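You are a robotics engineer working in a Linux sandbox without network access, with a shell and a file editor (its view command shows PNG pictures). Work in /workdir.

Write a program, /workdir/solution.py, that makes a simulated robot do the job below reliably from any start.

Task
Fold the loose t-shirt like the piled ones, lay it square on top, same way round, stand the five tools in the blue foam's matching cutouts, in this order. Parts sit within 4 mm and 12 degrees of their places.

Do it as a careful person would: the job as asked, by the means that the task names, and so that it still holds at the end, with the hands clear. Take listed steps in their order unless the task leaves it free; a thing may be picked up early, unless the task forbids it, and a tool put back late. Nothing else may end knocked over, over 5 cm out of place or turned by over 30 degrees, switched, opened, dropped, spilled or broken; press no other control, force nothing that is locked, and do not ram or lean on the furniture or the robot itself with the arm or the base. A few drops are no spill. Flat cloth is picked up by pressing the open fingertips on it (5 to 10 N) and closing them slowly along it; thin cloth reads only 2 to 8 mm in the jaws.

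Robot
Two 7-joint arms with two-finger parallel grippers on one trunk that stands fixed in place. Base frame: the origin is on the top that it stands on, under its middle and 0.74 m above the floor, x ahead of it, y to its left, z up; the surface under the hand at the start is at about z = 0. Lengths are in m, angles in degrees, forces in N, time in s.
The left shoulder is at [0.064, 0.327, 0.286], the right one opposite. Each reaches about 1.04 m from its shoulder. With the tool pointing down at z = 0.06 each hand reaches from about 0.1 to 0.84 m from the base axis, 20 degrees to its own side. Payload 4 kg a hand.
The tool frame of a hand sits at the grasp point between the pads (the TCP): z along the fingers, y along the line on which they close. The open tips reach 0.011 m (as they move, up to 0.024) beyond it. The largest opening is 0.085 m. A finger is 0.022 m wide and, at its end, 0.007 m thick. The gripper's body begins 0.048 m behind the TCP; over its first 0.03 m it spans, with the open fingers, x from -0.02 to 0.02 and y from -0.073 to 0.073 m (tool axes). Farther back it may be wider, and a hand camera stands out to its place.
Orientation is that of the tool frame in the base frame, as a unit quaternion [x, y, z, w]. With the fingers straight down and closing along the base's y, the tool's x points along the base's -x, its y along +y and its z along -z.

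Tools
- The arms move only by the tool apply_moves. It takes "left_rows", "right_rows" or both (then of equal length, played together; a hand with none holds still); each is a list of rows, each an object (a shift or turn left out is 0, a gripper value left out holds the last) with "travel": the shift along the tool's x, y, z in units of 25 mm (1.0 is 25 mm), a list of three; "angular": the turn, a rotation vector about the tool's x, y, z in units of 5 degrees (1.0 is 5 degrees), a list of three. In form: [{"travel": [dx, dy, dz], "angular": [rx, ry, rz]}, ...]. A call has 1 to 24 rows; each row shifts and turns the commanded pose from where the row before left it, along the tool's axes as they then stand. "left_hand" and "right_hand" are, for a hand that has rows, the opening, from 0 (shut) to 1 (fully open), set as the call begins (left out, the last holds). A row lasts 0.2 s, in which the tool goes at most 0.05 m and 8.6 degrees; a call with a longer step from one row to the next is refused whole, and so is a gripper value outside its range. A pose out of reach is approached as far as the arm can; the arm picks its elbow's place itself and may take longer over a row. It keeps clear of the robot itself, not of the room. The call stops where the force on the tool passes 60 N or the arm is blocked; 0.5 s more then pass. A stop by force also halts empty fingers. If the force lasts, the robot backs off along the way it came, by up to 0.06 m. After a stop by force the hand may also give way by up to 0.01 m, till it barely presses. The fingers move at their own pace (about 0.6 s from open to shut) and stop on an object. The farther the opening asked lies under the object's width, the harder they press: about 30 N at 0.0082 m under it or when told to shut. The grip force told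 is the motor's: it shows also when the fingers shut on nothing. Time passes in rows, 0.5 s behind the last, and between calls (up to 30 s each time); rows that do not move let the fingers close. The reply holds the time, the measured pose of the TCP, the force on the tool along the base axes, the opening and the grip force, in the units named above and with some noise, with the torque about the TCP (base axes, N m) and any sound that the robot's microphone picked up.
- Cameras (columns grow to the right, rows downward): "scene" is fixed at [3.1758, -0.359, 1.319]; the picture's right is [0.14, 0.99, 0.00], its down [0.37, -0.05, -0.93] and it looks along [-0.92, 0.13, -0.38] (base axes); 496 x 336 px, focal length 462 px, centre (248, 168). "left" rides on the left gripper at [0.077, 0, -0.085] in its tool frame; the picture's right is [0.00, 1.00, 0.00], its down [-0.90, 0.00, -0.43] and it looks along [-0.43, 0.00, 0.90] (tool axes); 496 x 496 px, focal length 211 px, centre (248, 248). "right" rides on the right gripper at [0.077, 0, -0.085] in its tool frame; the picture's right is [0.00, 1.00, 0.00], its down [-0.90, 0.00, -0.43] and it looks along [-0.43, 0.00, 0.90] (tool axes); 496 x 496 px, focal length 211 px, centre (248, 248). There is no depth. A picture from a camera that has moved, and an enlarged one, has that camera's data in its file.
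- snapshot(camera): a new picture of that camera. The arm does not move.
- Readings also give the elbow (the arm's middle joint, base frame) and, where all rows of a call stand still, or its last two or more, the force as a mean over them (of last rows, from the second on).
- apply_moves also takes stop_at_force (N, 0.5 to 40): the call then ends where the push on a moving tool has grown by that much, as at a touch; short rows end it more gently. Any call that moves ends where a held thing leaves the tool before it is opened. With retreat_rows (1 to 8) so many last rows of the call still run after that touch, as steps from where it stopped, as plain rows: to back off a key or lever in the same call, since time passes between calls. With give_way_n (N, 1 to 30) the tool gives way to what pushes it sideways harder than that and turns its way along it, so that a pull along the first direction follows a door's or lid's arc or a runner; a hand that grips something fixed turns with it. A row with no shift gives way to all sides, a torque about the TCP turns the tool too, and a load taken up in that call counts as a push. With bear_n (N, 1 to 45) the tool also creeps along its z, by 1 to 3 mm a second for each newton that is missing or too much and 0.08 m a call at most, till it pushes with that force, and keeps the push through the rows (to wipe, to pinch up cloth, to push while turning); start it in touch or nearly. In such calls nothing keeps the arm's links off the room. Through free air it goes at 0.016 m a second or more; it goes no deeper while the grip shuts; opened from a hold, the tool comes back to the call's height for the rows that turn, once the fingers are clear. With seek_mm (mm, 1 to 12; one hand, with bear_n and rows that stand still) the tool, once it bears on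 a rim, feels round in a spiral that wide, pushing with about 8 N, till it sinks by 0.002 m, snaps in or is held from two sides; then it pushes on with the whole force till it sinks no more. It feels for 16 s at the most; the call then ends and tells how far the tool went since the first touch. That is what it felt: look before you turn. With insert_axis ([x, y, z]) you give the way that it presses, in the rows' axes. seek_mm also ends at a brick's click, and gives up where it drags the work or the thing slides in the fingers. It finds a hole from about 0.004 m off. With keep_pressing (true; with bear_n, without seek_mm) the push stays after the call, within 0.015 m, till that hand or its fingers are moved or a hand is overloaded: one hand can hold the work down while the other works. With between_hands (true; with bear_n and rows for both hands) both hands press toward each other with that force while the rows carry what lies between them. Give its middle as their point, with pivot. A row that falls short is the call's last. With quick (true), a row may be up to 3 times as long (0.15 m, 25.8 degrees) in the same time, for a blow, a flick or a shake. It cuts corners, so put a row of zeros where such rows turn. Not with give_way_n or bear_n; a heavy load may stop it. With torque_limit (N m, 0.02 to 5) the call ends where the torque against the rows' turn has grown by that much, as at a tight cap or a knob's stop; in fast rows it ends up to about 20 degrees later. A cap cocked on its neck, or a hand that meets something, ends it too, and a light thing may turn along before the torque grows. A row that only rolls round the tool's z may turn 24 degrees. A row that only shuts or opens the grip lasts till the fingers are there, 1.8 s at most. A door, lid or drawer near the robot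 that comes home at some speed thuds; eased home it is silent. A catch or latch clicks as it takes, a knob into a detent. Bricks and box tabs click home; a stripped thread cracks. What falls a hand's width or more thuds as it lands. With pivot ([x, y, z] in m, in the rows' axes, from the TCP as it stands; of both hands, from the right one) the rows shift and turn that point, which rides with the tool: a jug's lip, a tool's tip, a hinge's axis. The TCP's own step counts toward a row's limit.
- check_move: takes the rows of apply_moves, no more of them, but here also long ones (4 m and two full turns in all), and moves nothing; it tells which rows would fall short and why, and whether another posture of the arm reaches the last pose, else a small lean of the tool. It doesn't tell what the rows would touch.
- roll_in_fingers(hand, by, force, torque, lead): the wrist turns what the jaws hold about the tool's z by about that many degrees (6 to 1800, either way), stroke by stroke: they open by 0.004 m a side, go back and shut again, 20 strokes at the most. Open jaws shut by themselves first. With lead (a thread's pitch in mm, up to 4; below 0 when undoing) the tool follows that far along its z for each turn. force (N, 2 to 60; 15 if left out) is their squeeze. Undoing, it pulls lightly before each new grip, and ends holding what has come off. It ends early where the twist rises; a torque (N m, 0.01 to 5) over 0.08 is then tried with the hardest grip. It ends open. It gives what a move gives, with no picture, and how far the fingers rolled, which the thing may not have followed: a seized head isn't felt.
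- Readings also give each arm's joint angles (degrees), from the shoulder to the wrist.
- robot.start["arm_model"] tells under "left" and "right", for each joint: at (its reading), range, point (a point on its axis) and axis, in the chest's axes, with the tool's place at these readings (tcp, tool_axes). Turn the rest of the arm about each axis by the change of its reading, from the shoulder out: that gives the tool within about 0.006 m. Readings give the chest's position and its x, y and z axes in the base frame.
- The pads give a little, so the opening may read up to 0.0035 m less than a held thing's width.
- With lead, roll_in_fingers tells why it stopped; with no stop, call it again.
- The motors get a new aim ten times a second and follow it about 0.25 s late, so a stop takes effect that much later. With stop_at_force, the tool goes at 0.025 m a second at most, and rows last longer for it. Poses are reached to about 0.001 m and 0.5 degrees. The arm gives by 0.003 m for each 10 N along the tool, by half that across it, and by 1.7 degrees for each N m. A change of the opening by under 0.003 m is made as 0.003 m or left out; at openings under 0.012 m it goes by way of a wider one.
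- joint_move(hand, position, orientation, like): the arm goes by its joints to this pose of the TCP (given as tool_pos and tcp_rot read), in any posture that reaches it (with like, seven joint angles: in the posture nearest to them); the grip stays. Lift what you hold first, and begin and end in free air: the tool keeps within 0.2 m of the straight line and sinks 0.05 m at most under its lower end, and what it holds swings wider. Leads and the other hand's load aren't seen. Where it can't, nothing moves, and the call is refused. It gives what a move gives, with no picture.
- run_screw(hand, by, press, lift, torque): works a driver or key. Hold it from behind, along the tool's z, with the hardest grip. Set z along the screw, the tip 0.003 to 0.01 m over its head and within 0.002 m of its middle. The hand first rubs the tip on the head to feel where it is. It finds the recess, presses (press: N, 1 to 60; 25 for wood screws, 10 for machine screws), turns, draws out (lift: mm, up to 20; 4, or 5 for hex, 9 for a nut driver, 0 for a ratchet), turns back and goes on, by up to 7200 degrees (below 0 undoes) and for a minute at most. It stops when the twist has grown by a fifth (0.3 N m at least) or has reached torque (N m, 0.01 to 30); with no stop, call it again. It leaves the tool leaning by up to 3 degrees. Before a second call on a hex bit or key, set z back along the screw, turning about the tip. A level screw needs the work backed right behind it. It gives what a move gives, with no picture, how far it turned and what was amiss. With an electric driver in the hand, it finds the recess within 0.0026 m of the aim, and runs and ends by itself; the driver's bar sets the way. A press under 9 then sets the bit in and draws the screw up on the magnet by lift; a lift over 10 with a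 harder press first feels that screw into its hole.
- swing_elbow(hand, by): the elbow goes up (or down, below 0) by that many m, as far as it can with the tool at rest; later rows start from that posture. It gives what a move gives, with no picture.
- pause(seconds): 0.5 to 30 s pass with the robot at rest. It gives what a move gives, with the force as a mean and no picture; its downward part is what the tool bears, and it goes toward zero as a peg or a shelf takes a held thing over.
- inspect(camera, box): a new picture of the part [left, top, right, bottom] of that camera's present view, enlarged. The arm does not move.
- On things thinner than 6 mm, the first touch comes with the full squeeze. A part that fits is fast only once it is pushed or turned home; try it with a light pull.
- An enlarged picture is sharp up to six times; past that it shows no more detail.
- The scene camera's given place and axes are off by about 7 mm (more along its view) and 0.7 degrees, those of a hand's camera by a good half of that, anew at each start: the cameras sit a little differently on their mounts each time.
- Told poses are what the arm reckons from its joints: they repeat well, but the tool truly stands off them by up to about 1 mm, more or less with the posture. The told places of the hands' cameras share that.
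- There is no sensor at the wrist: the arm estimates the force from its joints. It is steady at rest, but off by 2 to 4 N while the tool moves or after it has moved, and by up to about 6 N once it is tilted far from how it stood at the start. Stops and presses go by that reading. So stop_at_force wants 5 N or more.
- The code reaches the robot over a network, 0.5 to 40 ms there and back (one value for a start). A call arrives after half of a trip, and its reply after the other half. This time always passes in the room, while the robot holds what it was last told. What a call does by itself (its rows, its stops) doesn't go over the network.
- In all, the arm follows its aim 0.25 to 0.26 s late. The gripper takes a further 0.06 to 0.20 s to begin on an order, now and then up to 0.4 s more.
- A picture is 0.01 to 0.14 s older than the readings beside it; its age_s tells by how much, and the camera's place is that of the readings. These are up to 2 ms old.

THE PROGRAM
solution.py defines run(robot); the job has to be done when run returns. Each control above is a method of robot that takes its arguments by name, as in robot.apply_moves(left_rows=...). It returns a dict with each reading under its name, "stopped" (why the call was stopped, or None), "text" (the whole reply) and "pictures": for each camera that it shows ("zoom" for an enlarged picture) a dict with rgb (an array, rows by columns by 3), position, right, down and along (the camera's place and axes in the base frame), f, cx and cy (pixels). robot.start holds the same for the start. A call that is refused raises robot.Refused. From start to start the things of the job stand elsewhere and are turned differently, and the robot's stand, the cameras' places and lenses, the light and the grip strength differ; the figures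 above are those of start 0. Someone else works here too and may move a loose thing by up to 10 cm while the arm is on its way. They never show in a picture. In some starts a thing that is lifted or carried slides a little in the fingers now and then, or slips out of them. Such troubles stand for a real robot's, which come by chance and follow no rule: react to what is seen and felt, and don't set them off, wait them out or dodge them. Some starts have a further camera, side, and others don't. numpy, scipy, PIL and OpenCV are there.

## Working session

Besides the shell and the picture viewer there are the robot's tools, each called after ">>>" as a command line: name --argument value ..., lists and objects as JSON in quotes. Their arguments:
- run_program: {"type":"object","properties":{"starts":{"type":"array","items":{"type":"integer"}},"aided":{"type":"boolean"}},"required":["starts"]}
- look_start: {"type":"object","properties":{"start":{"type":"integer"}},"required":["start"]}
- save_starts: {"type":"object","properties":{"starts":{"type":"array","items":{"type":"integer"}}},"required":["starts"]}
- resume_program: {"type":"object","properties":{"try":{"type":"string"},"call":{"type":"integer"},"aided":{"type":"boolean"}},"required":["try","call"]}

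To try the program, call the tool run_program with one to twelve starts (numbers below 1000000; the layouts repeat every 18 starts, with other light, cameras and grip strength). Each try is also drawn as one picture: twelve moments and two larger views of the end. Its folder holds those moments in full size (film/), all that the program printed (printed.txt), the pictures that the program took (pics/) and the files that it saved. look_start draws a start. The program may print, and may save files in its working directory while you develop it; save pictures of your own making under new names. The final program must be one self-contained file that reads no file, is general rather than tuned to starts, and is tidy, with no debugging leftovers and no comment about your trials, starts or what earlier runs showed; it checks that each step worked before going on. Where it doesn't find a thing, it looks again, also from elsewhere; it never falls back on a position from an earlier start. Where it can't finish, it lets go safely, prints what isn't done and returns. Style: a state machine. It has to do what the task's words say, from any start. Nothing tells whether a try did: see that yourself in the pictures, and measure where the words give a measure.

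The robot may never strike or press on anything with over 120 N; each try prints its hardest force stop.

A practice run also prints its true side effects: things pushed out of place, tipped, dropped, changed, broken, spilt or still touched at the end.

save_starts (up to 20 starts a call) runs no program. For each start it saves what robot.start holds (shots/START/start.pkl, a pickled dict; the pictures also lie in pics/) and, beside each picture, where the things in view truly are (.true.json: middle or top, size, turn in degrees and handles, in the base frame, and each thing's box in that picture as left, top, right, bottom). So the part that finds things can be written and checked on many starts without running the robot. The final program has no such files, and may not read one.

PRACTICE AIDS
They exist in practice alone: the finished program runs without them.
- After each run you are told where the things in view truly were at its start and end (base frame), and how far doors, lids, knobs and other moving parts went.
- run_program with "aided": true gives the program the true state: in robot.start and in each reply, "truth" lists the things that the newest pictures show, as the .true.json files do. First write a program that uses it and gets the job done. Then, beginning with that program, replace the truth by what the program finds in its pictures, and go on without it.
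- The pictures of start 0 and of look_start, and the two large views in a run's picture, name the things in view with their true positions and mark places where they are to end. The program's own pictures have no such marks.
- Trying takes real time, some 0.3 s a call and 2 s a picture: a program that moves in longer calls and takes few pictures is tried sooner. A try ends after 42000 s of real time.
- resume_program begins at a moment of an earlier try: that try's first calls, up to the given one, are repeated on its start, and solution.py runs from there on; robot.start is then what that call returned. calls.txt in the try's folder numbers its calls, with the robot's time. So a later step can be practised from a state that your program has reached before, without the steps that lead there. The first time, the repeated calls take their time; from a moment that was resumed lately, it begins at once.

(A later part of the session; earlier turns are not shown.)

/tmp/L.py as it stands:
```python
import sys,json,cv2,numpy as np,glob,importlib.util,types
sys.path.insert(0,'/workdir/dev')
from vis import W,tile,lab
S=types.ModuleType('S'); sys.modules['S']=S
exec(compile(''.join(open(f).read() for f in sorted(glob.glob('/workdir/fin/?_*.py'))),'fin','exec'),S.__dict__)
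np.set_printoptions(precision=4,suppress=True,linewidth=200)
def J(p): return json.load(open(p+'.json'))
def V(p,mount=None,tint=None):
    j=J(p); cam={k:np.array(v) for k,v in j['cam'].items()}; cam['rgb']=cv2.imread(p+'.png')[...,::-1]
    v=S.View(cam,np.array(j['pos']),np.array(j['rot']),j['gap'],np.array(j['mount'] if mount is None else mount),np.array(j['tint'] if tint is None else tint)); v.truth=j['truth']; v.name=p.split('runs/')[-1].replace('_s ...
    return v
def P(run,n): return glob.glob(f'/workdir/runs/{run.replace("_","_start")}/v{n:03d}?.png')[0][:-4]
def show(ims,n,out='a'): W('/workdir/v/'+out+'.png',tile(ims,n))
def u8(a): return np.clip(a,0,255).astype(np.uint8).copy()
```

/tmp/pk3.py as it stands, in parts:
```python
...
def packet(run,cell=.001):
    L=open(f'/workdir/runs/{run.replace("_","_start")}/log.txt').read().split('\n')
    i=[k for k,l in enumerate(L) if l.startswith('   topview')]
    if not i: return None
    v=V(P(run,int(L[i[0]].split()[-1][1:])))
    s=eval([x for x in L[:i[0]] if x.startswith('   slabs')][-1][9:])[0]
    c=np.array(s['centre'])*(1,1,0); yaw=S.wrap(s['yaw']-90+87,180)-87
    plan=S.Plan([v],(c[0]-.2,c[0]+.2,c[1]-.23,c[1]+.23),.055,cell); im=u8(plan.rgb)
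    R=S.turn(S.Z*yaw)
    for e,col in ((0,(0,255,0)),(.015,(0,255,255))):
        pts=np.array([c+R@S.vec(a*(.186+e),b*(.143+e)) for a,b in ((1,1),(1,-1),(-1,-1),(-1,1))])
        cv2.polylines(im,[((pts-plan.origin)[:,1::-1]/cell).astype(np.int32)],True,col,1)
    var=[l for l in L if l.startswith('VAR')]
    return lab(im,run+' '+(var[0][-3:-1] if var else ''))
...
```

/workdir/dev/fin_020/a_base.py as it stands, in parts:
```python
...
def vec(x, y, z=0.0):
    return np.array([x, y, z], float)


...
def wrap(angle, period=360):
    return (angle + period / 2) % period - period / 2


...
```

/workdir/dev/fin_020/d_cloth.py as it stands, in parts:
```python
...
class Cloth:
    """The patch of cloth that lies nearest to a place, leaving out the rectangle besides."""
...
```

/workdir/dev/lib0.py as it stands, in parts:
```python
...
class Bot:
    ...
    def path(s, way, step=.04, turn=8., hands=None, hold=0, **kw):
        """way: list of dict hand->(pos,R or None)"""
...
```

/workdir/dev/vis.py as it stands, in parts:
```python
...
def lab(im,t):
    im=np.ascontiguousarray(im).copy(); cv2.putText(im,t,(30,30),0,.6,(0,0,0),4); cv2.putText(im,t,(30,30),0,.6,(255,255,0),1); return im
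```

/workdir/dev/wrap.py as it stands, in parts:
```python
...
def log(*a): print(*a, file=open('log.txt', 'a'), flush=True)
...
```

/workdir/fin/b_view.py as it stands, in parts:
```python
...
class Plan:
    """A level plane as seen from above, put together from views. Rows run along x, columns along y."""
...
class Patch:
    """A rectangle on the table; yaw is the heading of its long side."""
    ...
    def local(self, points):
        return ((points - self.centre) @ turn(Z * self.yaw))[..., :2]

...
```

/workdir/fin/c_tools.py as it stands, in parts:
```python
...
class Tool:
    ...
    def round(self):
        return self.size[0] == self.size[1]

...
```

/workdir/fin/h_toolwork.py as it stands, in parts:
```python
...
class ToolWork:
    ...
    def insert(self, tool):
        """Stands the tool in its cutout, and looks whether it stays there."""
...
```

View /workdir/v/a.png

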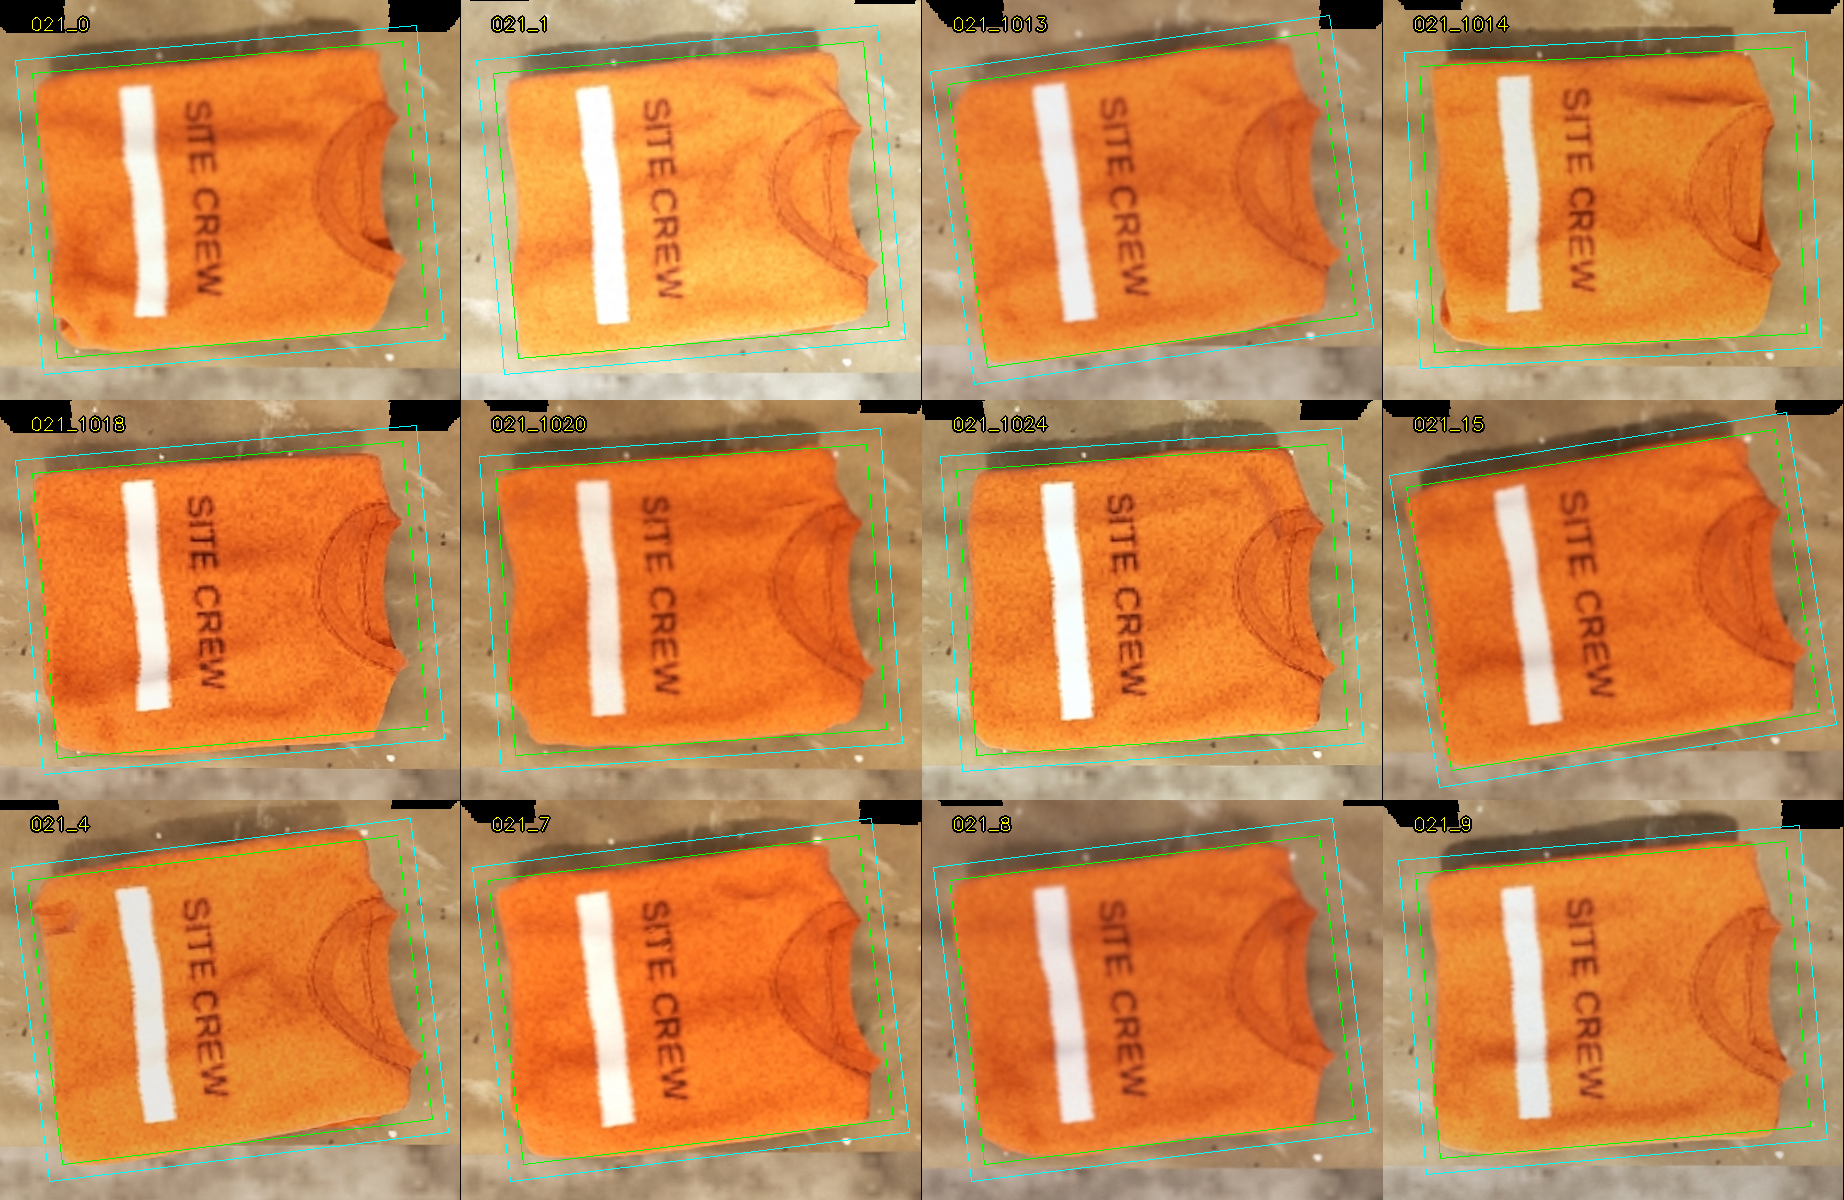

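```bash
cd /workdir; cat /tmp/pk3.py; cat > /tmp/pk4.py <<'EOF'
import sys,re; sys.path.insert(0,'/tmp')
from L import *
R=[]
for d in sorted(sum([glob.glob(f'/workdir/runs/{r}_start*') for r in sys.argv[1:]],[])):
    txt=open(d+'/log.txt').read().replace('np.float64','').replace('array',''); run=d[14:].replace('_start','_')
    m=re.search(r'topview v(\d+)',txt)
    if not m: continue
    sl=eval(re.search(r'   slabs (.*)',txt)[1]); top=sl[0]; v=V(P(run,int(m[1])))
    yaw=S.wrap(top['yaw']+90,180)-90; pile=S.Patch(S.vec(*top['centre'][:2]),yaw,.372,.286)
    a=pile.local(S.Cloth([v],pile.centre,.045).outline); b=pile.local(S.Cloth([v],pile.centre,.056).outline)
    h=[l for l in txt.split('\n') if l.startswith('   half')][-1]; c,y,length=eval(h[8:h.index('hem')])
    tipl,tipr=a[a[:,1]>0,0].min(),a[a[:,1]<0,0].min()
    e=np.array([tipl,tipr,b[:,0].max(),b[:,1].min(),b[:,1].max()])*1000
    R.append([*e,e[2]-min(e[:2]),e[4]-e[3],length*1000]); print(run.ljust(9),np.round(R[-1]),top['size'] if 'size' in top else '')
print('tipL tipR fold inner outer length width halved'); print(np.mean(R,0).round(1),np.std(R,0).round(1))
EOF
python3 /tmp/pk4.py 021 020; python3 - <<'EOF'
import sys; sys.path.insert(0,'/tmp')
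from L import *
import re
ims=[]
for run in ('021_1014','021_0','021_1018'):
    d='/workdir/runs/'+run.replace('_','_start'); txt=open(d+'/log.txt').read()
    n=int(re.search(r'topview v(\d+)',txt)[1]); ims.append(lab(cv2.resize(u8(V(P(run,n)).rgb),(620,620)),run))
    part=txt[txt.index('STATE lay_on'):]; n=int(re.search(r'SHIRT v(\d+)',part)[1])
    ims.append(cv2.resize(u8(S.Plan([V(P(run,n-1)),V(P(run,n))],(.08,.7,-.33,.29),.003).rgb),(620,620)))
    p=glob.glob(d+'/wp.png')
    ims.append(cv2.resize(cv2.imread(p[0])[...,::-1],(620,420)) if p else np.zeros((420,620,3),np.uint8))
show(ims,3)
EOF
```

```text
import sys,re; sys.path.insert(0,'/tmp')
from L import *
def packet(run,cell=.001):
    L=open(f'/workdir/runs/{run.replace("_","_start")}/log.txt').read().split('\n')
    i=[k for k,l in enumerate(L) if l.startswith('   topview')]
    if not i: return None
    v=V(P(run,int(L[i[0]].split()[-1][1:])))
    s=eval([x for x in L[:i[0]] if x.startswith('   slabs')][-1][9:])[0]
    c=np.array(s['centre'])*(1,1,0); yaw=S.wrap(s['yaw']-90+87,180)-87
    plan=S.Plan([v],(c[0]-.2,c[0]+.2,c[1]-.23,c[1]+.23),.055,cell); im=u8(plan.rgb)
    R=S.turn(S.Z*yaw)
    for e,col in ((0,(0,255,0)),(.015,(0,255,255))):
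        pts=np.array([c+R@S.vec(a*(.186+e),b*(.143+e)) for a,b in ((1,1),(1,-1),(-1,-1),(-1,1))])
        cv2.polylines(im,[((pts-plan.origin)[:,1::-1]/cell).astype(np.int32)],True,col,1)
    var=[l for l in L if l.startswith('VAR')]
    return lab(im,run+' '+(var[0][-3:-1] if var else ''))
if __name__=='__main__':
    runs=[d.split('/')[-1].replace('_start','_') for d in sorted(glob.glob(f'/workdir/runs/{sys.argv[1]}_start*'))]
    show([p for p in map(packet,runs) if p is not None],4)
020_1     [-143. -144.  146. -169.  187.  290.  356.  345.] [0.286, 0.372, 0.02]
020_1010  [-145. -148.  152. -175.  191.  299.  366.  363.] [0.286, 0.372, 0.02]
020_1013  [-141. -145.  149. -173.  178.  294.  350.  352.] [0.286, 0.372, 0.02]
020_1014  [-143. -148.  153. -167.  185.  301.  351.  354.] [0.286, 0.372, 0.02]
020_1018  [-150. -150.  156. -164.  195.  307.  359.  336.] [0.286, 0.372, 0.02]
020_1019  [-137. -143.  153. -173.  190.  297.  362.  369.] [0.286, 0.372, 0.02]
020_1020  [-145. -144.  144. -176.  187.  289.  363.  364.] [0.286, 0.372, 0.02]
020_1024  [-142. -140.  153. -173.  178.  296.  351.  340.] [0.286, 0.372, 0.02]
020_1025  [-152. -151.  147. -172.  192.  300.  363.  360.] [0.286, 0.372, 0.02]
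020_13    [-148. -146.  143. -178.  187.  291.  365.  366.] [0.286, 0.372, 0.02]
020_4     [-143. -139.  160. -182.  187.  303.  369.  357.] [0.286, 0.372, 0.02]
020_9     [-142. -143.  149. -174.  195.  292.  369.  357.] [0.286, 0.372, 0.02]
021_0     [-143. -144.  146. -174.  187.  289.  361.  364.] [0.286, 0.372, 0.02]
021_1     [-145. -142.  142. -179.  185.  287.  364.  364.] [0.286, 0.372, 0.02]
021_1013  [-143. -144.  148. -179.  188.  291.  367.  363.] [0.286, 0.372, 0.02]
021_1014  [-142. -143.  150. -164.  180.  293.  344.  360.] [0.286, 0.372, 0.02]
021_1018  [-150. -151.  145. -176.  192.  296.  368.  371.] [0.286, 0.372, 0.02]
021_1020  [-142. -141.  148. -177.  188.  289.  365.  372.] [0.286, 0.372, 0.02]
021_1024  [-144. -142.  149. -177.  188.  293.  365.  365.] [0.286, 0.372, 0.02]
021_15    [-144. -144.  150. -181.  191.  295.  372.  375.] [0.286, 0.372, 0.02]
021_4     [-147. -141.  159. -182.  186.  306.  368.  360.] [0.286, 0.372, 0.02]
021_7     [-147. -147.  146. -180.  191.  294.  371.  369.] [0.286, 0.372, 0.02]
021_8     [-146. -147.  146. -174.  189.  294.  363.  364.] [0.286, 0.372, 0.02]
021_9     [-143. -149.  152. -173.  187.  301.  360.  361.] [0.286, 0.372, 0.02]
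tipL tipR fold inner outer length width halved
[-144.6 -144.8  149.5 -174.6  187.6  295.2  362.2  360.5] [3.2 3.3 4.5 4.9 4.4 5.3 7.  9.4]
```

View /workdir/v/a.png

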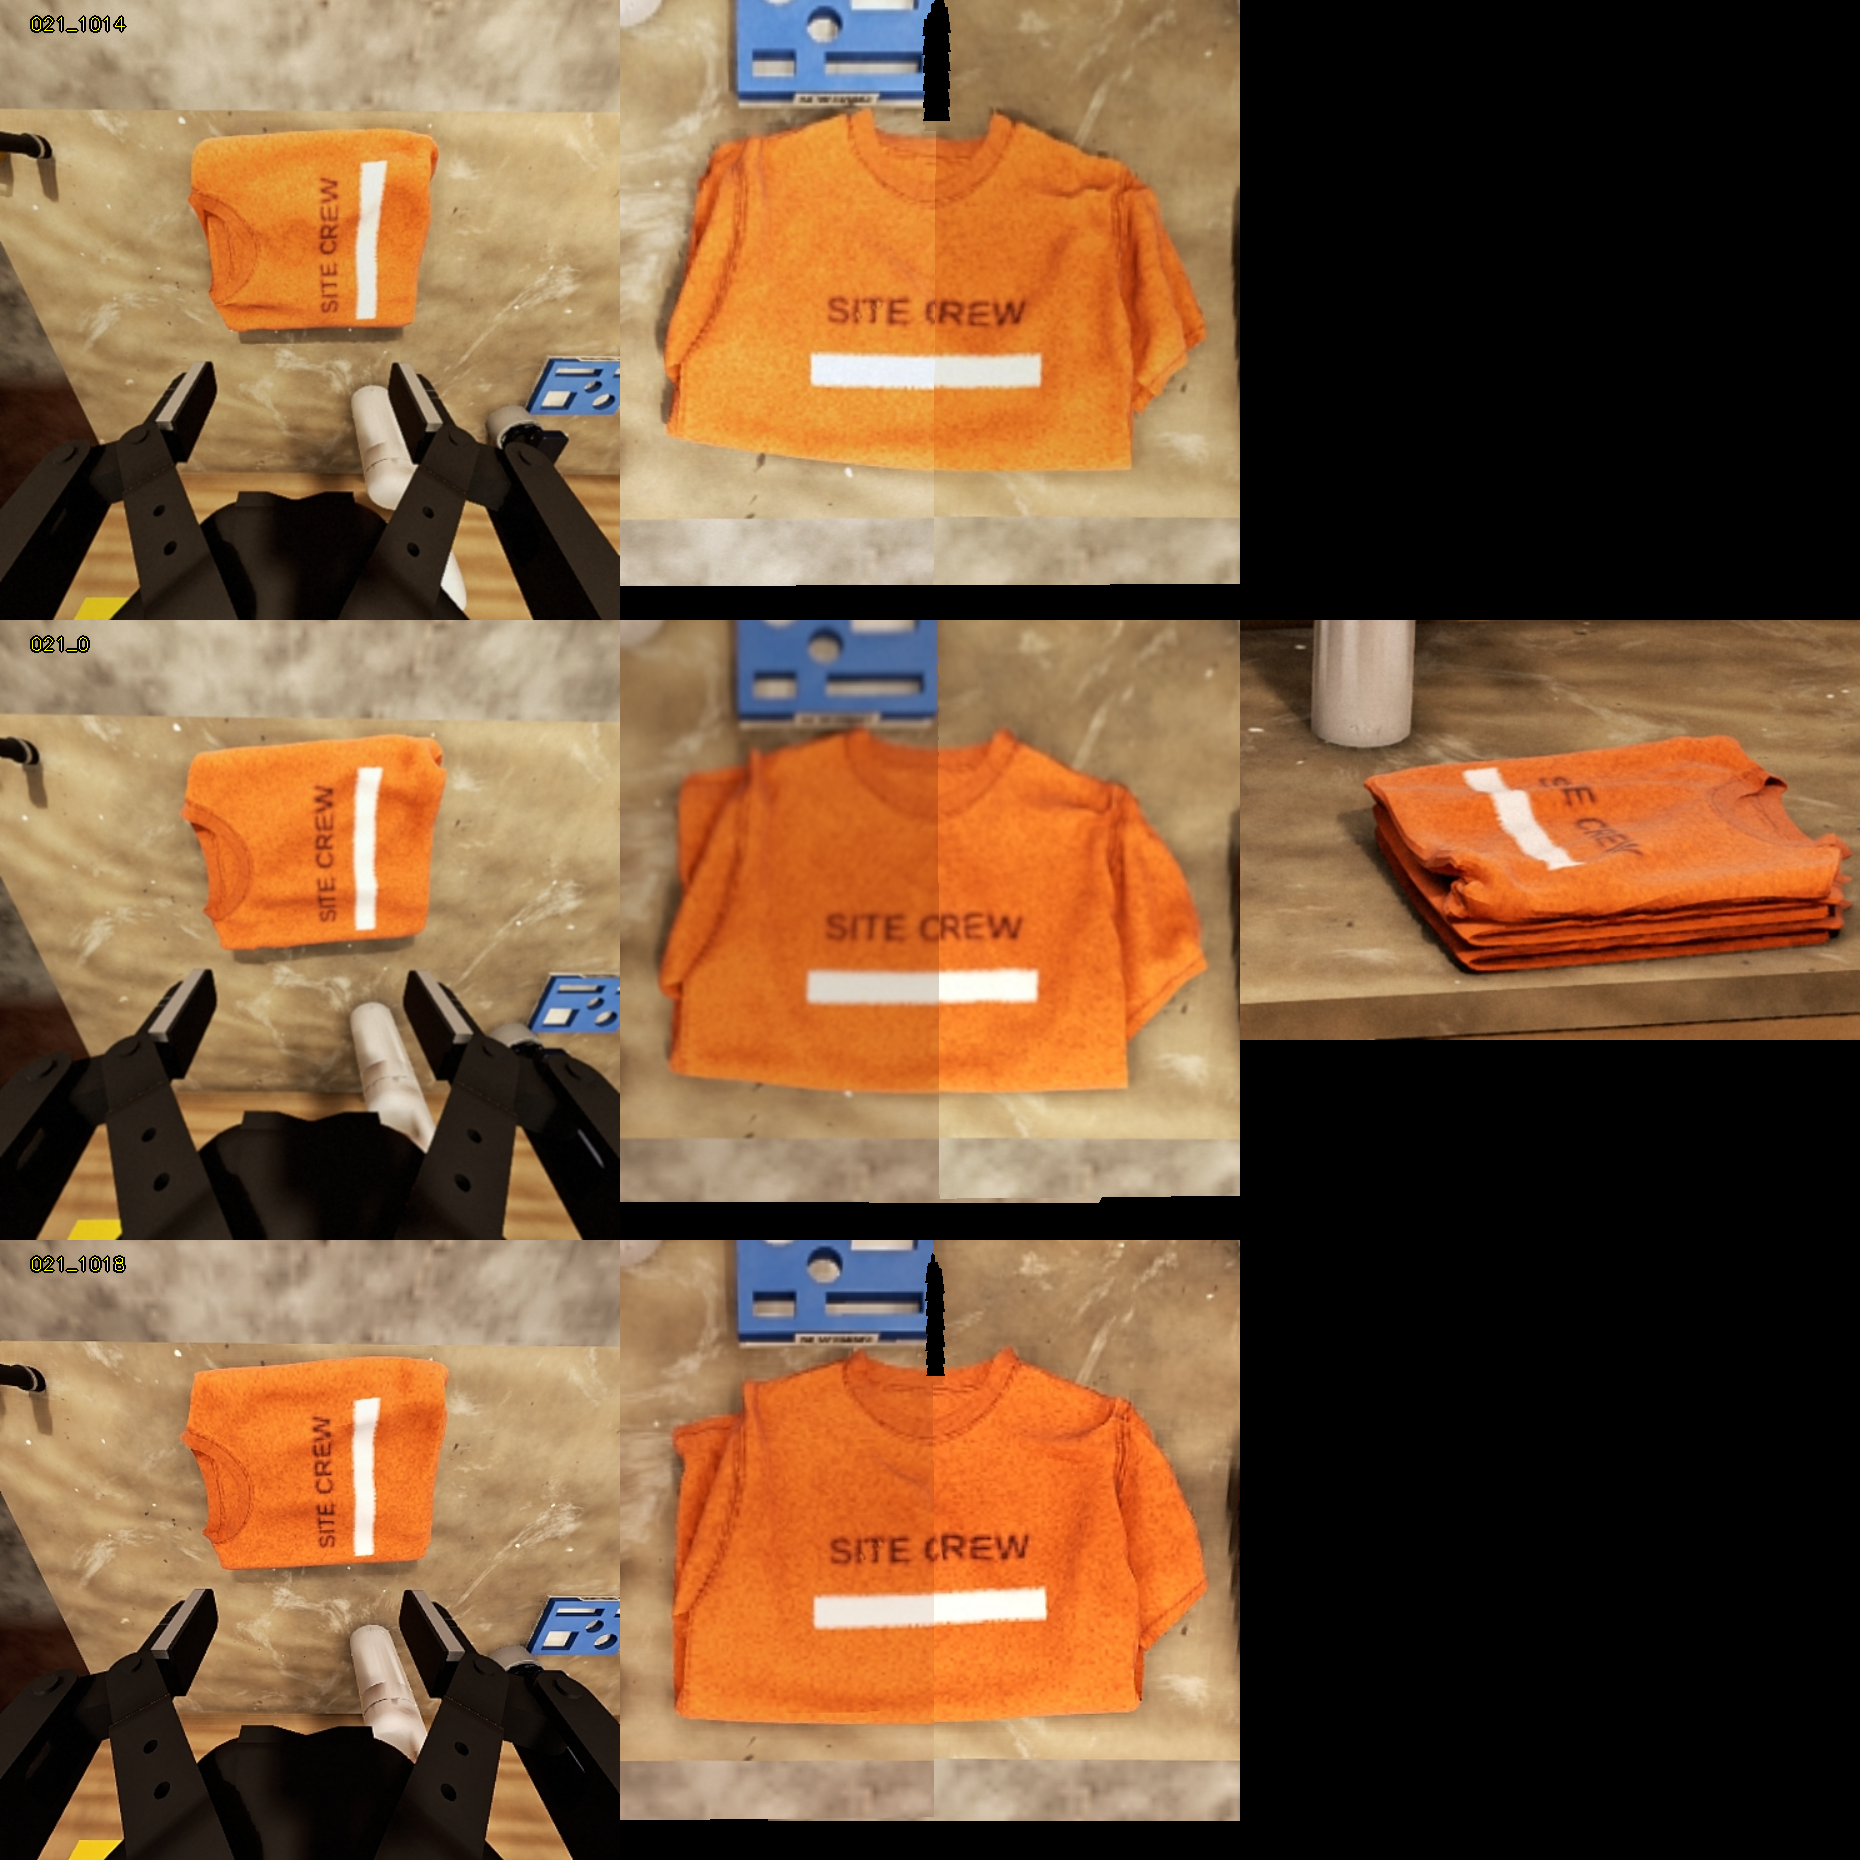

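```bash
cd /workdir; for s in 0 1014 9 4 1018 1020; do n=$(grep -B1 -m1 "T hang" runs/021_start$s/log.txt | head -1 | sed 's/\[\([0-9]*\)\].*/\1/'); grep -E "^ *($((n-1))|$n|$((n+1))|$((n+2))|$((n+3))|$((n+4))|$((n+5)))\b" runs/021_start$s/calls.txt | cut -c1-60 | tr '\n' ';'; echo; done; head -5 runs/021_start0/calls.txt | cut -c1-200; grep -m1 "T hang" runs/021_start0/log.txt
```

```text
198 303.3 s apply_moves;199 307.9 s apply_moves;200 307.9 s snapshot;201 308.0 s snapshot;202 312.9 s apply_moves;203 312.9 s snapshot;204 312.9 s snapshot;
199 309.4 s apply_moves;200 314.1 s apply_moves;201 314.1 s snapshot;202 314.2 s snapshot;203 319.1 s apply_moves;204 319.1 s snapshot;205 319.2 s snapshot;
213 319.4 s apply_moves;214 324.1 s apply_moves;215 324.1 s snapshot;216 324.1 s snapshot;217 329.8 s apply_moves;218 329.8 s snapshot;219 329.9 s snapshot;
198 292.3 s apply_moves;199 297.0 s apply_moves;200 297.0 s snapshot;201 297.1 s snapshot;202 302.1 s apply_moves;203 302.1 s snapshot;204 302.2 s snapshot;
196 290.7 s apply_moves;197 295.3 s apply_moves;198 295.3 s snapshot;199 295.4 s snapshot;200 301.1 s apply_moves;201 301.1 s snapshot;202 301.1 s snapshot;
201 308.0 s apply_moves;202 312.6 s apply_moves;203 312.6 s snapshot;204 312.7 s snapshot;205 317.6 s apply_moves;206 317.6 s snapshot;207 317.7 s snapshot;
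1 7.7 s joint_move
2 8.4 s apply_moves
3 8.4 s snapshot
4 15.5 s joint_move
5 16.2 s apply_moves
   T hang {'centre': [0.244, -0.033, 0.446], 'corners': [[0.198, 0.202, 0.542], [0.213, -0.261, 0.497], [0.299, -0.248, 0.151], [0.269, 0.214, 0.506]], 'top_z': 0.704, 'own_corners': [[0.3, -0.244, 0.113], [0.235, 0.175, 0.097], [0.198, 0.202, 0.542], [0.217, -0.195, 0.546]], 'lies_open': 0.12, 'neck': [0.19, -0.017, 0.652]}
```

```bash
cd /workdir; python3 /tmp/seat.py 021; for s in 1 1013 8; do echo == $s; grep -B32 -m1 "SETBACK" runs/021_start$s/log.txt | grep -E "touch|spot|SETB|MOVED" | cut -c1-200; done; grep -B14 -m1 -A12 SETBACK runs/021_start0/log.txt | cut -c1-220
```

```text
tape 12 ok 9 median [-0.5  1.1] sd ok [0.5666 0.8749] touch range ok 0.0079 0.0085 pick off sd [0.5936 0.5549]
     ('021_1', array([0.5, 1.1]), 90, 0.0213, 1, array([-1.2,  0.9]))
     ('021_1024', array([-0.5,  1.1]), 90, 0.0217, 0, array([-0.2, -0.2]))
     ('021_7', array([0.5, 0.1]), 90, 0.0217, 0, array([-0.7, -0.5]))
level 12 ok 7 median [-1.2  0.7] sd ok [1.1249 0.6389] touch range ok 0.0079 0.0082 pick off sd [0.7983 0.4661]
     ('021_0', array([-2.2,  1.7]), 90, 0.022, 0, array([-0.8, -0.3]))
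     ('021_1014', array([-1.2,  1.7]), 90, 0.0219, 0, array([ 1.1, -1.2]))
     ('021_1024', array([-2.2,  0.7]), 90, 0.0213, 0, array([-0.1,  0.1]))
     ('021_15', array([-1.2,  0.7]), 90, 0.0214, 0, array([ 0.9, -0.1]))
     ('021_7', array([-0.2, -1.3]), 90, 0.0218, 0, array([-0.3,  0.3]))
jar 12 ok 11 median [-0.5  0.5] sd ok [0.481  0.6428] touch range ok 0.0075 0.0082 pick off sd [0.7038 0.484 ]
     ('021_1013', array([-1.5,  0. ]), 38, 0.0217, 0, array([-0.9,  0.2]))
padlock 15 ok 7 median [-0.2 -1.4] sd ok [1.0498 0.9035] touch range ok 0.0076 0.0083 pick off sd [ 50.8951 277.7534]
     ('021_0', array([-1.2, -2.4]), -90, 0.0222, 0, array([2.3, 2.9]))
     ('021_1', array([ 0.8, -4.4]), -89, 0.0406, 3, array([2. , 2.6]))
     ('021_1013', array([-2.2, -9.4]), -90, 0.04, 3, array([2.7, 3. ]))
     ('021_1013', array([-0.2, -2.4]), -90, 0.0218, 0, array([-0.2,  0.6]))
     ('021_15', array([-2.2, -3.4]), -90, 0.0208, 1, array([ -202.1, -1111.3]))
     ('021_7', array([0.8, 0.6]), 90, 0.0214, 1, array([ 0.2, -0.3]))
     ('021_8', array([ 1.8, -8.4]), -90, 0.0408, 4, array([2.9, 3. ]))
     ('021_9', array([-0.2,  0.6]), -90, 0.022, 0, array([2.9, 3.1]))
penlight 13 ok 8 median [-0.2  0. ] sd ok [1.199  0.4841] touch range ok 0.0078 0.0082 pick off sd [0.5979 1.0172]
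     ('021_0', array([-1.2, -2. ]), -100, 0.022, 0, array([1.5, 1.9]))
     ('021_1', array([-1.2,  1. ]), -10, 0.0244, 1, array([1.1, 1.9]))
     ('021_4', array([-0.2,  1. ]), 30, 0.0221, 1, array([ 0. , -0.6]))
     ('021_7', array([4.8, 1. ]), -10, 0.0396, 0, array([1.3, 1.8]))
     ('021_7', array([1.8, 1. ]), -10, 0.022, 1, array([ 0.8, -0.3]))
== 1
   spot penlight v448 (array([ 0.3188, -0.1185,  0.044 ]), 'q', np.float64(1.0), 'stands') ('err', array([-0.2, -0.5,  0. ]), np.float64(-35.0), 'tilt', 0)
   spot padlock v452 (array([0.5532, 0.9311, 0.038 ]), 'q', np.float64(0.75), 'stands') ('err', array([0.2, 1.1, 0. ]), np.float64(0.6), 'tilt', 0)
   spot padlock v461 (array([0.5532, 0.9308, 0.038 ]), 'q', np.float64(0.78), 'stands') ('err', array([0.2, 0.8, 0. ]), np.float64(1.0), 'tilt', 0)
   touch 0.0406
   touch 0.0407
SETBACK stand_tools the padlock does not go into its cutout
== 1013
   spot penlight v420 (array([ 0.3171, -0.1176,  0.044 ]), 'q', np.float64(1.0), 'stands') ('err', array([0.1, 0.4, 0. ]), np.float64(20.0), 'tilt', 0)
   spot padlock v424 (array([0.5549, 0.9423, 0.038 ]), 'q', np.float64(0.77), 'stands') ('err', array([-1.1,  1.3,  0. ]), np.float64(-0.1), 'tilt', 0)
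   spot padlock v433 (array([0.555 , 0.9422, 0.038 ]), 'q', np.float64(0.77), 'stands') ('err', array([-1. ,  1.2,  0. ]), np.float64(-0.3), 'tilt', 0)
   touch 0.04
   touch 0.0387
SETBACK stand_tools the padlock does not go into its cutout
== 8
   spot penlight v410 (array([ 0.3145, -0.1202,  0.044 ]), 'q', np.float64(1.0), 'stands') ('err', array([-0.5, -1.2,  0. ]), np.float64(-89.0), 'tilt', 0)
   spot padlock v414 (array([0.5569, 0.9408, 0.038 ]), 'q', np.float64(0.76), 'stands') ('err', array([ 0.9, -1.2,  0. ]), np.float64(-2.0), 'tilt', 0)
   spot padlock v423 (array([0.5567, 0.9404, 0.038 ]), 'q', np.float64(0.76), 'stands') ('err', array([ 0.7, -1.6,  0. ]), np.float64(-0.4), 'tilt', 0)
   touch 0.0408
   touch 0.0407
SETBACK stand_tools the padlock does not go into its cutout
[306] apply t=528.1 real=6050  | r [ 0.1194 -0.0993  0.201 ] f76 g85.3 F[-1.2, 2.2, 0.3] gf0.1 q[ 32  -3 -41 125  -2  57   5] 
[308] joint t=530.9 real=6057  | r [ 0.2708 -0.1393  0.1999] f42 g85.3 F[-1.5, -0.5, -0.1] gf0.1 q[ 36   3  -6 120   0  57   0] 
[309] apply t=531.6 real=6059  | r [ 0.2699 -0.1375  0.1999] f42 g85.3 F[-0.8, 2.1, -0.3] gf0.1 q[ 36   3  -6 120   0  57   0] 
   foam [ 0.3088 -0.1055  0.    ] -89.8 {'tape': array([ 0.2771, -0.061 ]), 'level': array([ 0.3537, -0.0704]), 'jar': array([ 0.2752, -0.1605]), 'padlock': array([ 0.3537, -0.1654]), 'penlight': array([ 0.317 , -0.1174]
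STATE stand_tools call 312
[313] apply t=534.6 real=6067  | r [ 0.3012 -0.3569  0.1414] f-6 g85.3 F[-2.2, 1.1, 0.5] gf0.1 q[ 10   3  17 134  -1  42   1] 
   spot level v315 (array([ 0.3184, -0.3594,  0.017 ]), 'q', np.float64(0.87), 'stands') ('err', array([-1.6,  0.6,  0. ]), np.float64(0.4), 'tilt', 0)
[316] apply t=538.3 real=6078  | r [ 0.2713 -0.1407  0.2016] f42 g85.3 F[-0.5, -0.5, -0.9] gf0.0 q[ 34   3  -8 120   0  57   1] 
   foam [ 0.3087 -0.1058  0.    ] -90.0 {'tape': array([ 0.2769, -0.061 ]), 'level': array([ 0.3537, -0.0706]), 'jar': array([ 0.275 , -0.1607]), 'padlock': array([ 0.3537, -0.1654]), 'penlight': array([ 0.3169, -0.1176]
[320] apply t=541.9 real=6089  | r [ 0.2987 -0.3561  0.1411] f-7 g85.3 F[-1.8, 2.9, -0.9] gf0.1 q[  8   3  15 134  -1  43   1] 
   spot level v322 (array([ 0.3183, -0.3593,  0.017 ]), 'q', np.float64(0.87), 'stands') ('err', array([-1.7,  0.7,  0. ]), np.float64(0.4), 'tilt', 0)
   MOVED pocket level [0.32, -0.36, 0.017] [0.278, -0.325, 0.017] 0
[323] apply t=544.6 real=6099  | r [ 0.3167 -0.3593  0.0468] f-7 g31.6 F[-1.0, 2.0, -0.7] gf0.1 q[  3  24  12 135 -10  27  11] 
[324] apply t=546.1 real=6102 {'stop_at_force': 8} | r [ 0.3178 -0.3591  0.0332] f-7 g31.6 F[0.1, 2.8, -1.2] gf0.1 q[  2  26  11 135 -11  24  12] stopped in row 5 (right hand): the force on the tool changed by as much as
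SETBACK stand_tools the fingers came down on something at the level
[325] apply t=547.2 real=6105  | r [ 0.3178 -0.359   0.0332] f-7 g39.6 F[0.1, 2.9, -1.7] gf0.1 q[  2  26  11 135 -11  24  12] 
[326] apply t=548.5 real=6107  | r [ 0.3167 -0.3591  0.1503] f-6 g39.6 F[-1.1, 2.1, -0.6] gf0.1 q[  8   4  16 130  -2  45   3] 
STATE stand_tools call 326
[327] apply t=550.7 real=6112  | r [ 0.5098 -0.3597  0.1397] f-4 g84.8 F[-1.2, 1.9, 0.0] gf0.0 q[ 5 28 14 99 -8 54  7] 
   spot tape v329 (array([ 0.53  , -0.3594,  0.017 ]), 'q', np.float64(0.81), 'stands') ('err', array([-1. ,  0.6,  0. ]), np.float64(-0.1), 'tilt', 0)
[330] apply t=554.0 real=6122  | r [ 0.2704 -0.1398  0.2024] f42 g84.8 F[-1.9, -0.1, -0.3] gf0.1 q[ 34   3  -8 120   0  57   0] 
   foam [ 0.3085 -0.1054  0.    ] -90.0 {'tape': array([ 0.2769, -0.0609]), 'level': array([ 0.3535, -0.0704]), 'jar': array([ 0.275 , -0.1604]), 'padlock': array([ 0.3537, -0.1652]), 'penlight': array([ 0.3168, -0.1174]
[334] apply t=557.4 real=6133  | r [ 0.5104 -0.3562  0.1377] f-4 g84.8 F[-1.5, 1.6, -0.9] gf0.1 q[ 6 28 14 98 -8 55  7] 
   spot tape v336 (array([ 0.53  , -0.3596,  0.017 ]), 'q', np.float64(0.8), 'stands') ('err', array([-1. ,  0.4,  0. ]), np.float64(-0.1), 'tilt', 0)
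[337] apply t=560.4 real=6143  | r [ 0.5303 -0.36    0.0473] f-4 g64.0 F[-1.1, 0.3, 0.9] gf0.0 q[  4  39  12 100 -11  42   9] 
[338] apply t=562.3 real=6147 {'stop_at_force': 8} | r [ 0.5304 -0.3601  0.0152] f-4 g64.0 F[-1.1, 0.4, 1.3] gf0.1 q[  3  42  11 101 -12  38  10] 
[339] apply t=563.9 real=6152  | r [ 0.5299 -0.3596  0.016 ] f-4 g50.0 F[-2.4, 1.2, 0.4] gf29.7 q[  3  42  10 101 -12  38  10] 
```

```bash
cd /workdir; for s in 1013 8; do echo == $s; grep -B22 -A6 -m1 "SETBACK" runs/021_start$s/log.txt | cut -c1-230; done; echo; awk '/spot padlock/{c++} c>=6' runs/021_start15/log.txt | head -20 | cut -c1-200
```

```text
== 1013
[425] joint t=687.8 real=6378  | l [ 0.2847 -0.0631  0.1999] f-60 g85.1 F[0.9, 0.2, 0.5] gf0.1 q[59 24 -1 92  0 64  0] 
[426] apply t=688.5 real=6379  | l [ 0.285  -0.0616  0.1998] f-60 g85.1 F[1.0, -0.1, 0.4] gf0.0 q[59 24 -1 92  0 64  0] 
   foam [ 0.3091 -0.106   0.    ] -90.0 {'padlock': array([ 0.354 , -0.1661]), 'penlight': array([ 0.3172, -0.1179]), 'level': array([ 0.3548, -0.0691]), 'jar': array([ 0.2752, -0.161 ]), 'tape': array([ 0.2771, -0.0609])} ([0.31,
[430] joint t=694.9 real=6396  | l [0.5424 0.9271 0.1503] f51 g85.1 F[-0.4, -1.0, -0.7] gf0.0 q[-51  61   3  31  -3  73   1] 
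[431] apply t=696.3 real=6399  | l [0.542  0.9268 0.1404] f51 g85.1 F[0.6, -0.2, -1.0] gf0.0 q[-50  61   3  33  -3  71   1] 
   spot padlock v433 (array([0.555 , 0.9422, 0.038 ]), 'q', np.float64(0.77), 'stands') ('err', array([-1. ,  1.2,  0. ]), np.float64(-0.3), 'tilt', 0)
[434] apply t=699.1 real=6405  | l [0.558  0.9452 0.088 ] f51 g36.5 F[0.2, -0.3, 0.1] gf0.0 q[-51  62   0  42   0  55   1] 
[435] apply t=703.2 real=6412 {'stop_at_force': 8} | l [0.5581 0.9457 0.0231] f51 g36.5 F[-0.4, -0.8, 0.1] gf0.1 q[-51  66   0  45   0  48   1] 
[436] apply t=704.3 real=6415  | l [0.5577 0.9452 0.0243] f50 g22.0 F[0.0, -0.5, -0.6] gf22.2 q[-51  66   0  46   0  48   1] 
[437] apply t=709.9 real=6429  | l [0.4816 0.4447 0.0431] f-10 g22.0 F[0.9, -0.2, -0.4] gf22.1 q[-40  33 -22 126   9   6  24] 
[438] apply t=715.2 real=6441  | l [ 0.3901 -0.0225  0.1212] f-72 g22.0 F[1.5, 0.1, 0.5] gf21.9 q[ 17  28 -31 113  11  25  20] 
[439] apply t=717.1 real=6445  | l [ 0.3532 -0.17    0.1213] f-90 g22.0 F[2.3, -0.2, 0.9] gf22.1 q[ 32  40 -33  93  15  37  23] 
   foam moved? v440 False
[441] apply t=718.0 real=6448  | l [ 0.3544 -0.1695  0.1218] f-90 g22.0 F[2.3, -0.7, -0.2] gf21.7 q[ 32  39 -33  93  16  36  24] 
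[442] apply t=722.2 real=6459 {'stop_at_force': 7} | l [ 0.3544 -0.1697  0.0643] f-90 g22.0 F[2.0, 0.4, 0.3] gf22.3 q[ 34  44 -30  96  18  28  22] stopped in row 18 (left hand): the force on the tool changed by as much as was aske
   touch 0.04
[443] apply t=723.0 real=6461  | l [ 0.3538 -0.1691  0.0819] f-90 g22.0 F[2.9, -1.0, 1.8] gf22.2 q[ 33  43 -31  95  17  31  23] 
   foam moved? v444 False
[445] apply t=723.8 real=6464  | l [ 0.3538 -0.1734  0.0822] f-90 g22.0 F[1.3, 0.7, 0.2] gf21.6 q[ 34  43 -30  95  17  30  22] 
[446] apply t=726.0 real=6471 {'stop_at_force': 7} | l [ 0.3543 -0.172   0.063 ] f-90 g22.0 F[0.4, 0.2, 2.4] gf21.6 q[ 34  45 -30  96  18  28  22] stopped in row 8 (left hand): the force on the tool changed by as much as was asked
   touch 0.0387
[447] apply t=726.9 real=6475  | l [ 0.3547 -0.1719  0.0806] f-90 g22.0 F[1.9, 0.1, 1.3] gf22.0 q[ 34  43 -31  95  17  31  23] 
SETBACK stand_tools the padlock does not go into its cutout
[448] apply t=731.8 real=6489  | l [0.4862 0.1752 0.0433] f-20 g22.0 F[1.1, -0.2, 4.7] gf22.3 q[ 20  31   0 126   5   2  -6] 
[449] apply t=732.5 real=6492  | l [0.4865 0.1748 0.0432] f-20 g22.0 F[2.0, -1.3, 0.6] gf22.0 q[ 20  31   0 126   6   3  -5] 
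[450] apply t=733.7 real=6495 {'stop_at_force': 7} | l [0.4864 0.1744 0.0429] f-20 g22.0 F[0.7, -0.9, 0.8] gf21.9 q[ 18  31  -2 126   6   3  -5] stopped in row 3 (left hand): the force on the tool changed by as much as was asked; 
   touch 0.0187
[451] apply t=734.6 real=6497  | l [0.4864 0.1744 0.0428] f-20 g36.5 F[1.0, -0.8, 0.6] gf0.0 q[ 18  31  -2 126   6   3  -5] 
[452] apply t=736.3 real=6501  | l [0.4684 0.1813 0.1512] f-20 g36.5 F[1.7, 0.2, 0.3] gf0.0 q[ 16  25  -6 100   3  54  -2] 
== 8
[415] joint t=692.0 real=6806  | l [ 0.2844 -0.0632  0.2001] f-60 g84.9 F[1.0, -0.8, 0.5] gf0.1 q[59 24 -2 92  1 64  0] 
[416] apply t=692.8 real=6807  | l [ 0.2833 -0.0633  0.1998] f-60 g84.9 F[0.1, -0.7, 0.4] gf0.0 q[59 24 -2 92  1 64 -1] 
   foam [ 0.3086 -0.1067  0.    ] 89.8 {'tape': array([ 0.277 , -0.0618]), 'penlight': array([ 0.3167, -0.1187]), 'padlock': array([ 0.3532, -0.167 ]), 'level': array([ 0.353 , -0.0708]), 'jar': array([ 0.2745, -0.1615])} ([0.308,
[420] joint t=699.2 real=6820  | l [0.5443 0.926  0.1488] f49 g84.9 F[-2.1, -2.2, -0.2] gf0.1 q[-50  62   2  31  -2  73   3] 
[421] apply t=699.9 real=6821  | l [0.5432 0.9258 0.1418] f49 g84.9 F[-0.1, -1.4, 0.3] gf0.0 q[-51  61   2  34  -2  70   3] 
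   spot padlock v423 (array([0.5567, 0.9404, 0.038 ]), 'q', np.float64(0.76), 'stands') ('err', array([ 0.7, -1.6,  0. ]), np.float64(-0.4), 'tilt', 0)
[424] apply t=702.1 real=6827  | l [0.56   0.9436 0.089 ] f51 g36.3 F[-0.7, -2.5, -0.6] gf0.1 q[-50  62   2  42  -3  56   1] 
[425] apply t=705.4 real=6832 {'stop_at_force': 8} | l [0.5596 0.9434 0.0231] f51 g36.1 F[-0.1, -1.8, 0.2] gf0.0 q[-50  66   2  46  -3  48   2] 
[426] apply t=706.4 real=6834  | l [0.5596 0.9434 0.0231] f51 g22.1 F[-0.6, -1.6, 0.6] gf32.3 q[-50  66   2  45  -3  48   2] 
[427] apply t=712.0 real=6847  | l [0.4759 0.4428 0.0422] f-9 g22.3 F[1.0, 0.1, 5.3] gf32.7 q[-39  33 -21 127   8   5  24] 
[428] apply t=717.4 real=6860  | l [ 0.3862 -0.0215  0.1193] f-72 g22.3 F[0.2, 0.0, 0.8] gf32.6 q[ 17  28 -30 114  10  24  20] 
[429] apply t=719.3 real=6865  | l [ 0.3543 -0.1707  0.1213] f-90 g22.3 F[0.0, -0.7, 0.6] gf32.6 q[ 32  39 -32  93  15  36  23] 
   foam moved? v430 False
[431] apply t=720.2 real=6868  | l [ 0.3526 -0.1708  0.1207] f-90 g22.3 F[-0.2, -0.5, 0.6] gf32.7 q[ 33  40 -32  93  15  36  23] 
[432] apply t=724.5 real=6880 {'stop_at_force': 7} | l [ 0.3533 -0.1722  0.064 ] f-90 g22.3 F[0.2, -0.2, 0.4] gf32.9 q[ 35  44 -29  96  18  28  22] stopped in row 19 (left hand): the force on the tool changed by as much as was ask
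   touch 0.0408
[433] apply t=725.3 real=6882  | l [ 0.3535 -0.1703  0.0813] f-90 g22.3 F[-0.4, 0.0, 0.9] gf32.3 q[ 34  43 -30  95  17  31  22] 
   foam moved? v434 False
[435] apply t=726.2 real=6885  | l [ 0.3531 -0.174   0.0821] f-90 g22.3 F[-0.6, -0.8, 1.3] gf32.9 q[ 34  43 -30  95  17  30  22] 
[436] apply t=728.5 real=6891 {'stop_at_force': 7} | l [ 0.3533 -0.1732  0.0639] f-90 g22.1 F[-0.5, 0.4, 2.2] gf33.1 q[ 35  44 -29  96  18  28  22] stopped in row 9 (left hand): the force on the tool changed by as much as was aske
   touch 0.0407
[437] apply t=729.2 real=6893  | l [ 0.3528 -0.1732  0.0821] f-90 g22.1 F[-0.6, -0.4, -0.6] gf32.4 q[ 35  43 -30  95  17  30  22] 
SETBACK stand_tools the padlock does not go into its cutout
[438] apply t=734.0 real=6907  | l [0.4857 0.1746 0.0419] f-20 g22.1 F[0.0, -2.2, 2.9] gf33.0 q[ 19  31  -1 126   5   3  -5] 
[439] apply t=734.8 real=6909  | l [0.4864 0.1748 0.0417] f-20 g22.1 F[-0.4, -1.4, 2.0] gf32.9 q[ 19  31  -1 126   6   3  -5] 
[440] apply t=736.1 real=6912 {'stop_at_force': 7} | l [0.4878 0.1751 0.0418] f-20 g22.1 F[1.4, -1.1, 1.4] gf32.1 q[ 20  31   0 126   5   3  -5] stopped in row 4 (left hand): the force on the tool changed by as much as was asked; 
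   touch 0.0186
[441] apply t=737.0 real=6914  | l [0.4878 0.1751 0.0417] f-20 g36.1 F[1.2, -1.1, 1.3] gf0.1 q[ 20  31   0 126   5   3  -5] 
[442] apply t=738.7 real=6917  | l [0.469  0.1811 0.1499] f-20 g36.1 F[-0.1, -0.2, 1.2] gf0.2 q[ 16  25  -5 100   2  54  -2] 

   spot padlock v453 (array([ 0.3538, -0.1659,  0.046 ]), 'q', np.float64(0.67), 'stands') ('err', array([-0.2,  0.1,  0. ]), np.float64(-0.3), 'tilt', 0)
[454] apply t=756.9 real=6778  | r [ 0.356  -0.0913  0.1399] f90 g85.2 F[1.0, 1.7, -0.7] gf0.0 q[ 34  20  -7 111   3  49  48] 
   spot level v456 (array([ 0.3564, -0.073 ,  0.025 ]), 'q', np.float64(0.8), 'stands') ('err', array([ 0.4, -1. ,  0. ]), np.float64(-0.4), 'tilt', 0)
[457] apply t=760.8 real=6787  | r [ 0.2776 -0.0795  0.1399] f91 g85.2 F[0.3, 0.5, -1.0] gf0.1 q[ 41  15 -10 119   4  46  38] 
   spot tape v459 (array([ 0.279 , -0.0588,  0.025 ]), 'q', np.float64(0.84), 'stands') ('err', array([0. , 1.2, 0. ]), np.float64(-0.2), 'tilt', 0)
[460] apply t=764.1 real=6796  | r [ 0.2582 -0.1724  0.1397] f38 g85.2 F[1.0, 1.6, -0.2] gf0.1 q[ 39   6   0 132   0  42   0] 
   spot jar v462 (array([ 0.2753, -0.1597,  0.0365]), 'q', np.float64(0.93), 'stands') ('err', array([ 0.3,  0.3, -0.5]), np.float64(8.9), 'tilt', 0)
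[463] apply t=765.8 real=6800  | r [ 0.3006 -0.1297  0.1395] f40 g85.2 F[1.0, 1.3, -2.0] gf0.0 q[ 42  13   3 122  -1  46   1] 
   spot penlight v465 (array([ 0.317 , -0.1168,  0.044 ]), 'q', np.float64(1.0), 'stands') ('err', array([-1. ,  0.2,  0. ]), np.float64(-86.0), 'tilt', 0)
[466] apply t=767.9 real=6805  | r [ 0.3545 -0.1863  0.1405] f90 g85.2 F[1.5, 1.2, -2.7] gf0.0 q[ 22  14  -4 120   1  45  63] 
   spot padlock v468 (array([ 0.354, -0.166,  0.046]), 'q', np.float64(0.67), 'stands') ('err', array([-0.,  0.,  0.]), np.float64(0.1), 'tilt', 0)
STATE retire call 468
[469] apply t=772.3 real=6815  | r [ 0.3782 -0.4197  0.2802] f-0 g85.2 F[1.2, 1.5, -2.0] gf0.0 q[  2   4  19 104  -1  73  17] 
   T end {'centre': [0.287, 0.742, 0.051], 'corners': [[0.077, 0.831, 0.056], [0.157, 0.564, 0.044], [0.482, 0.666, 0.058], [0.411, 0.919, 0.054]], 'top_z': 0.074, 'own_corners': [[0.168, 0.689, 0.041
```

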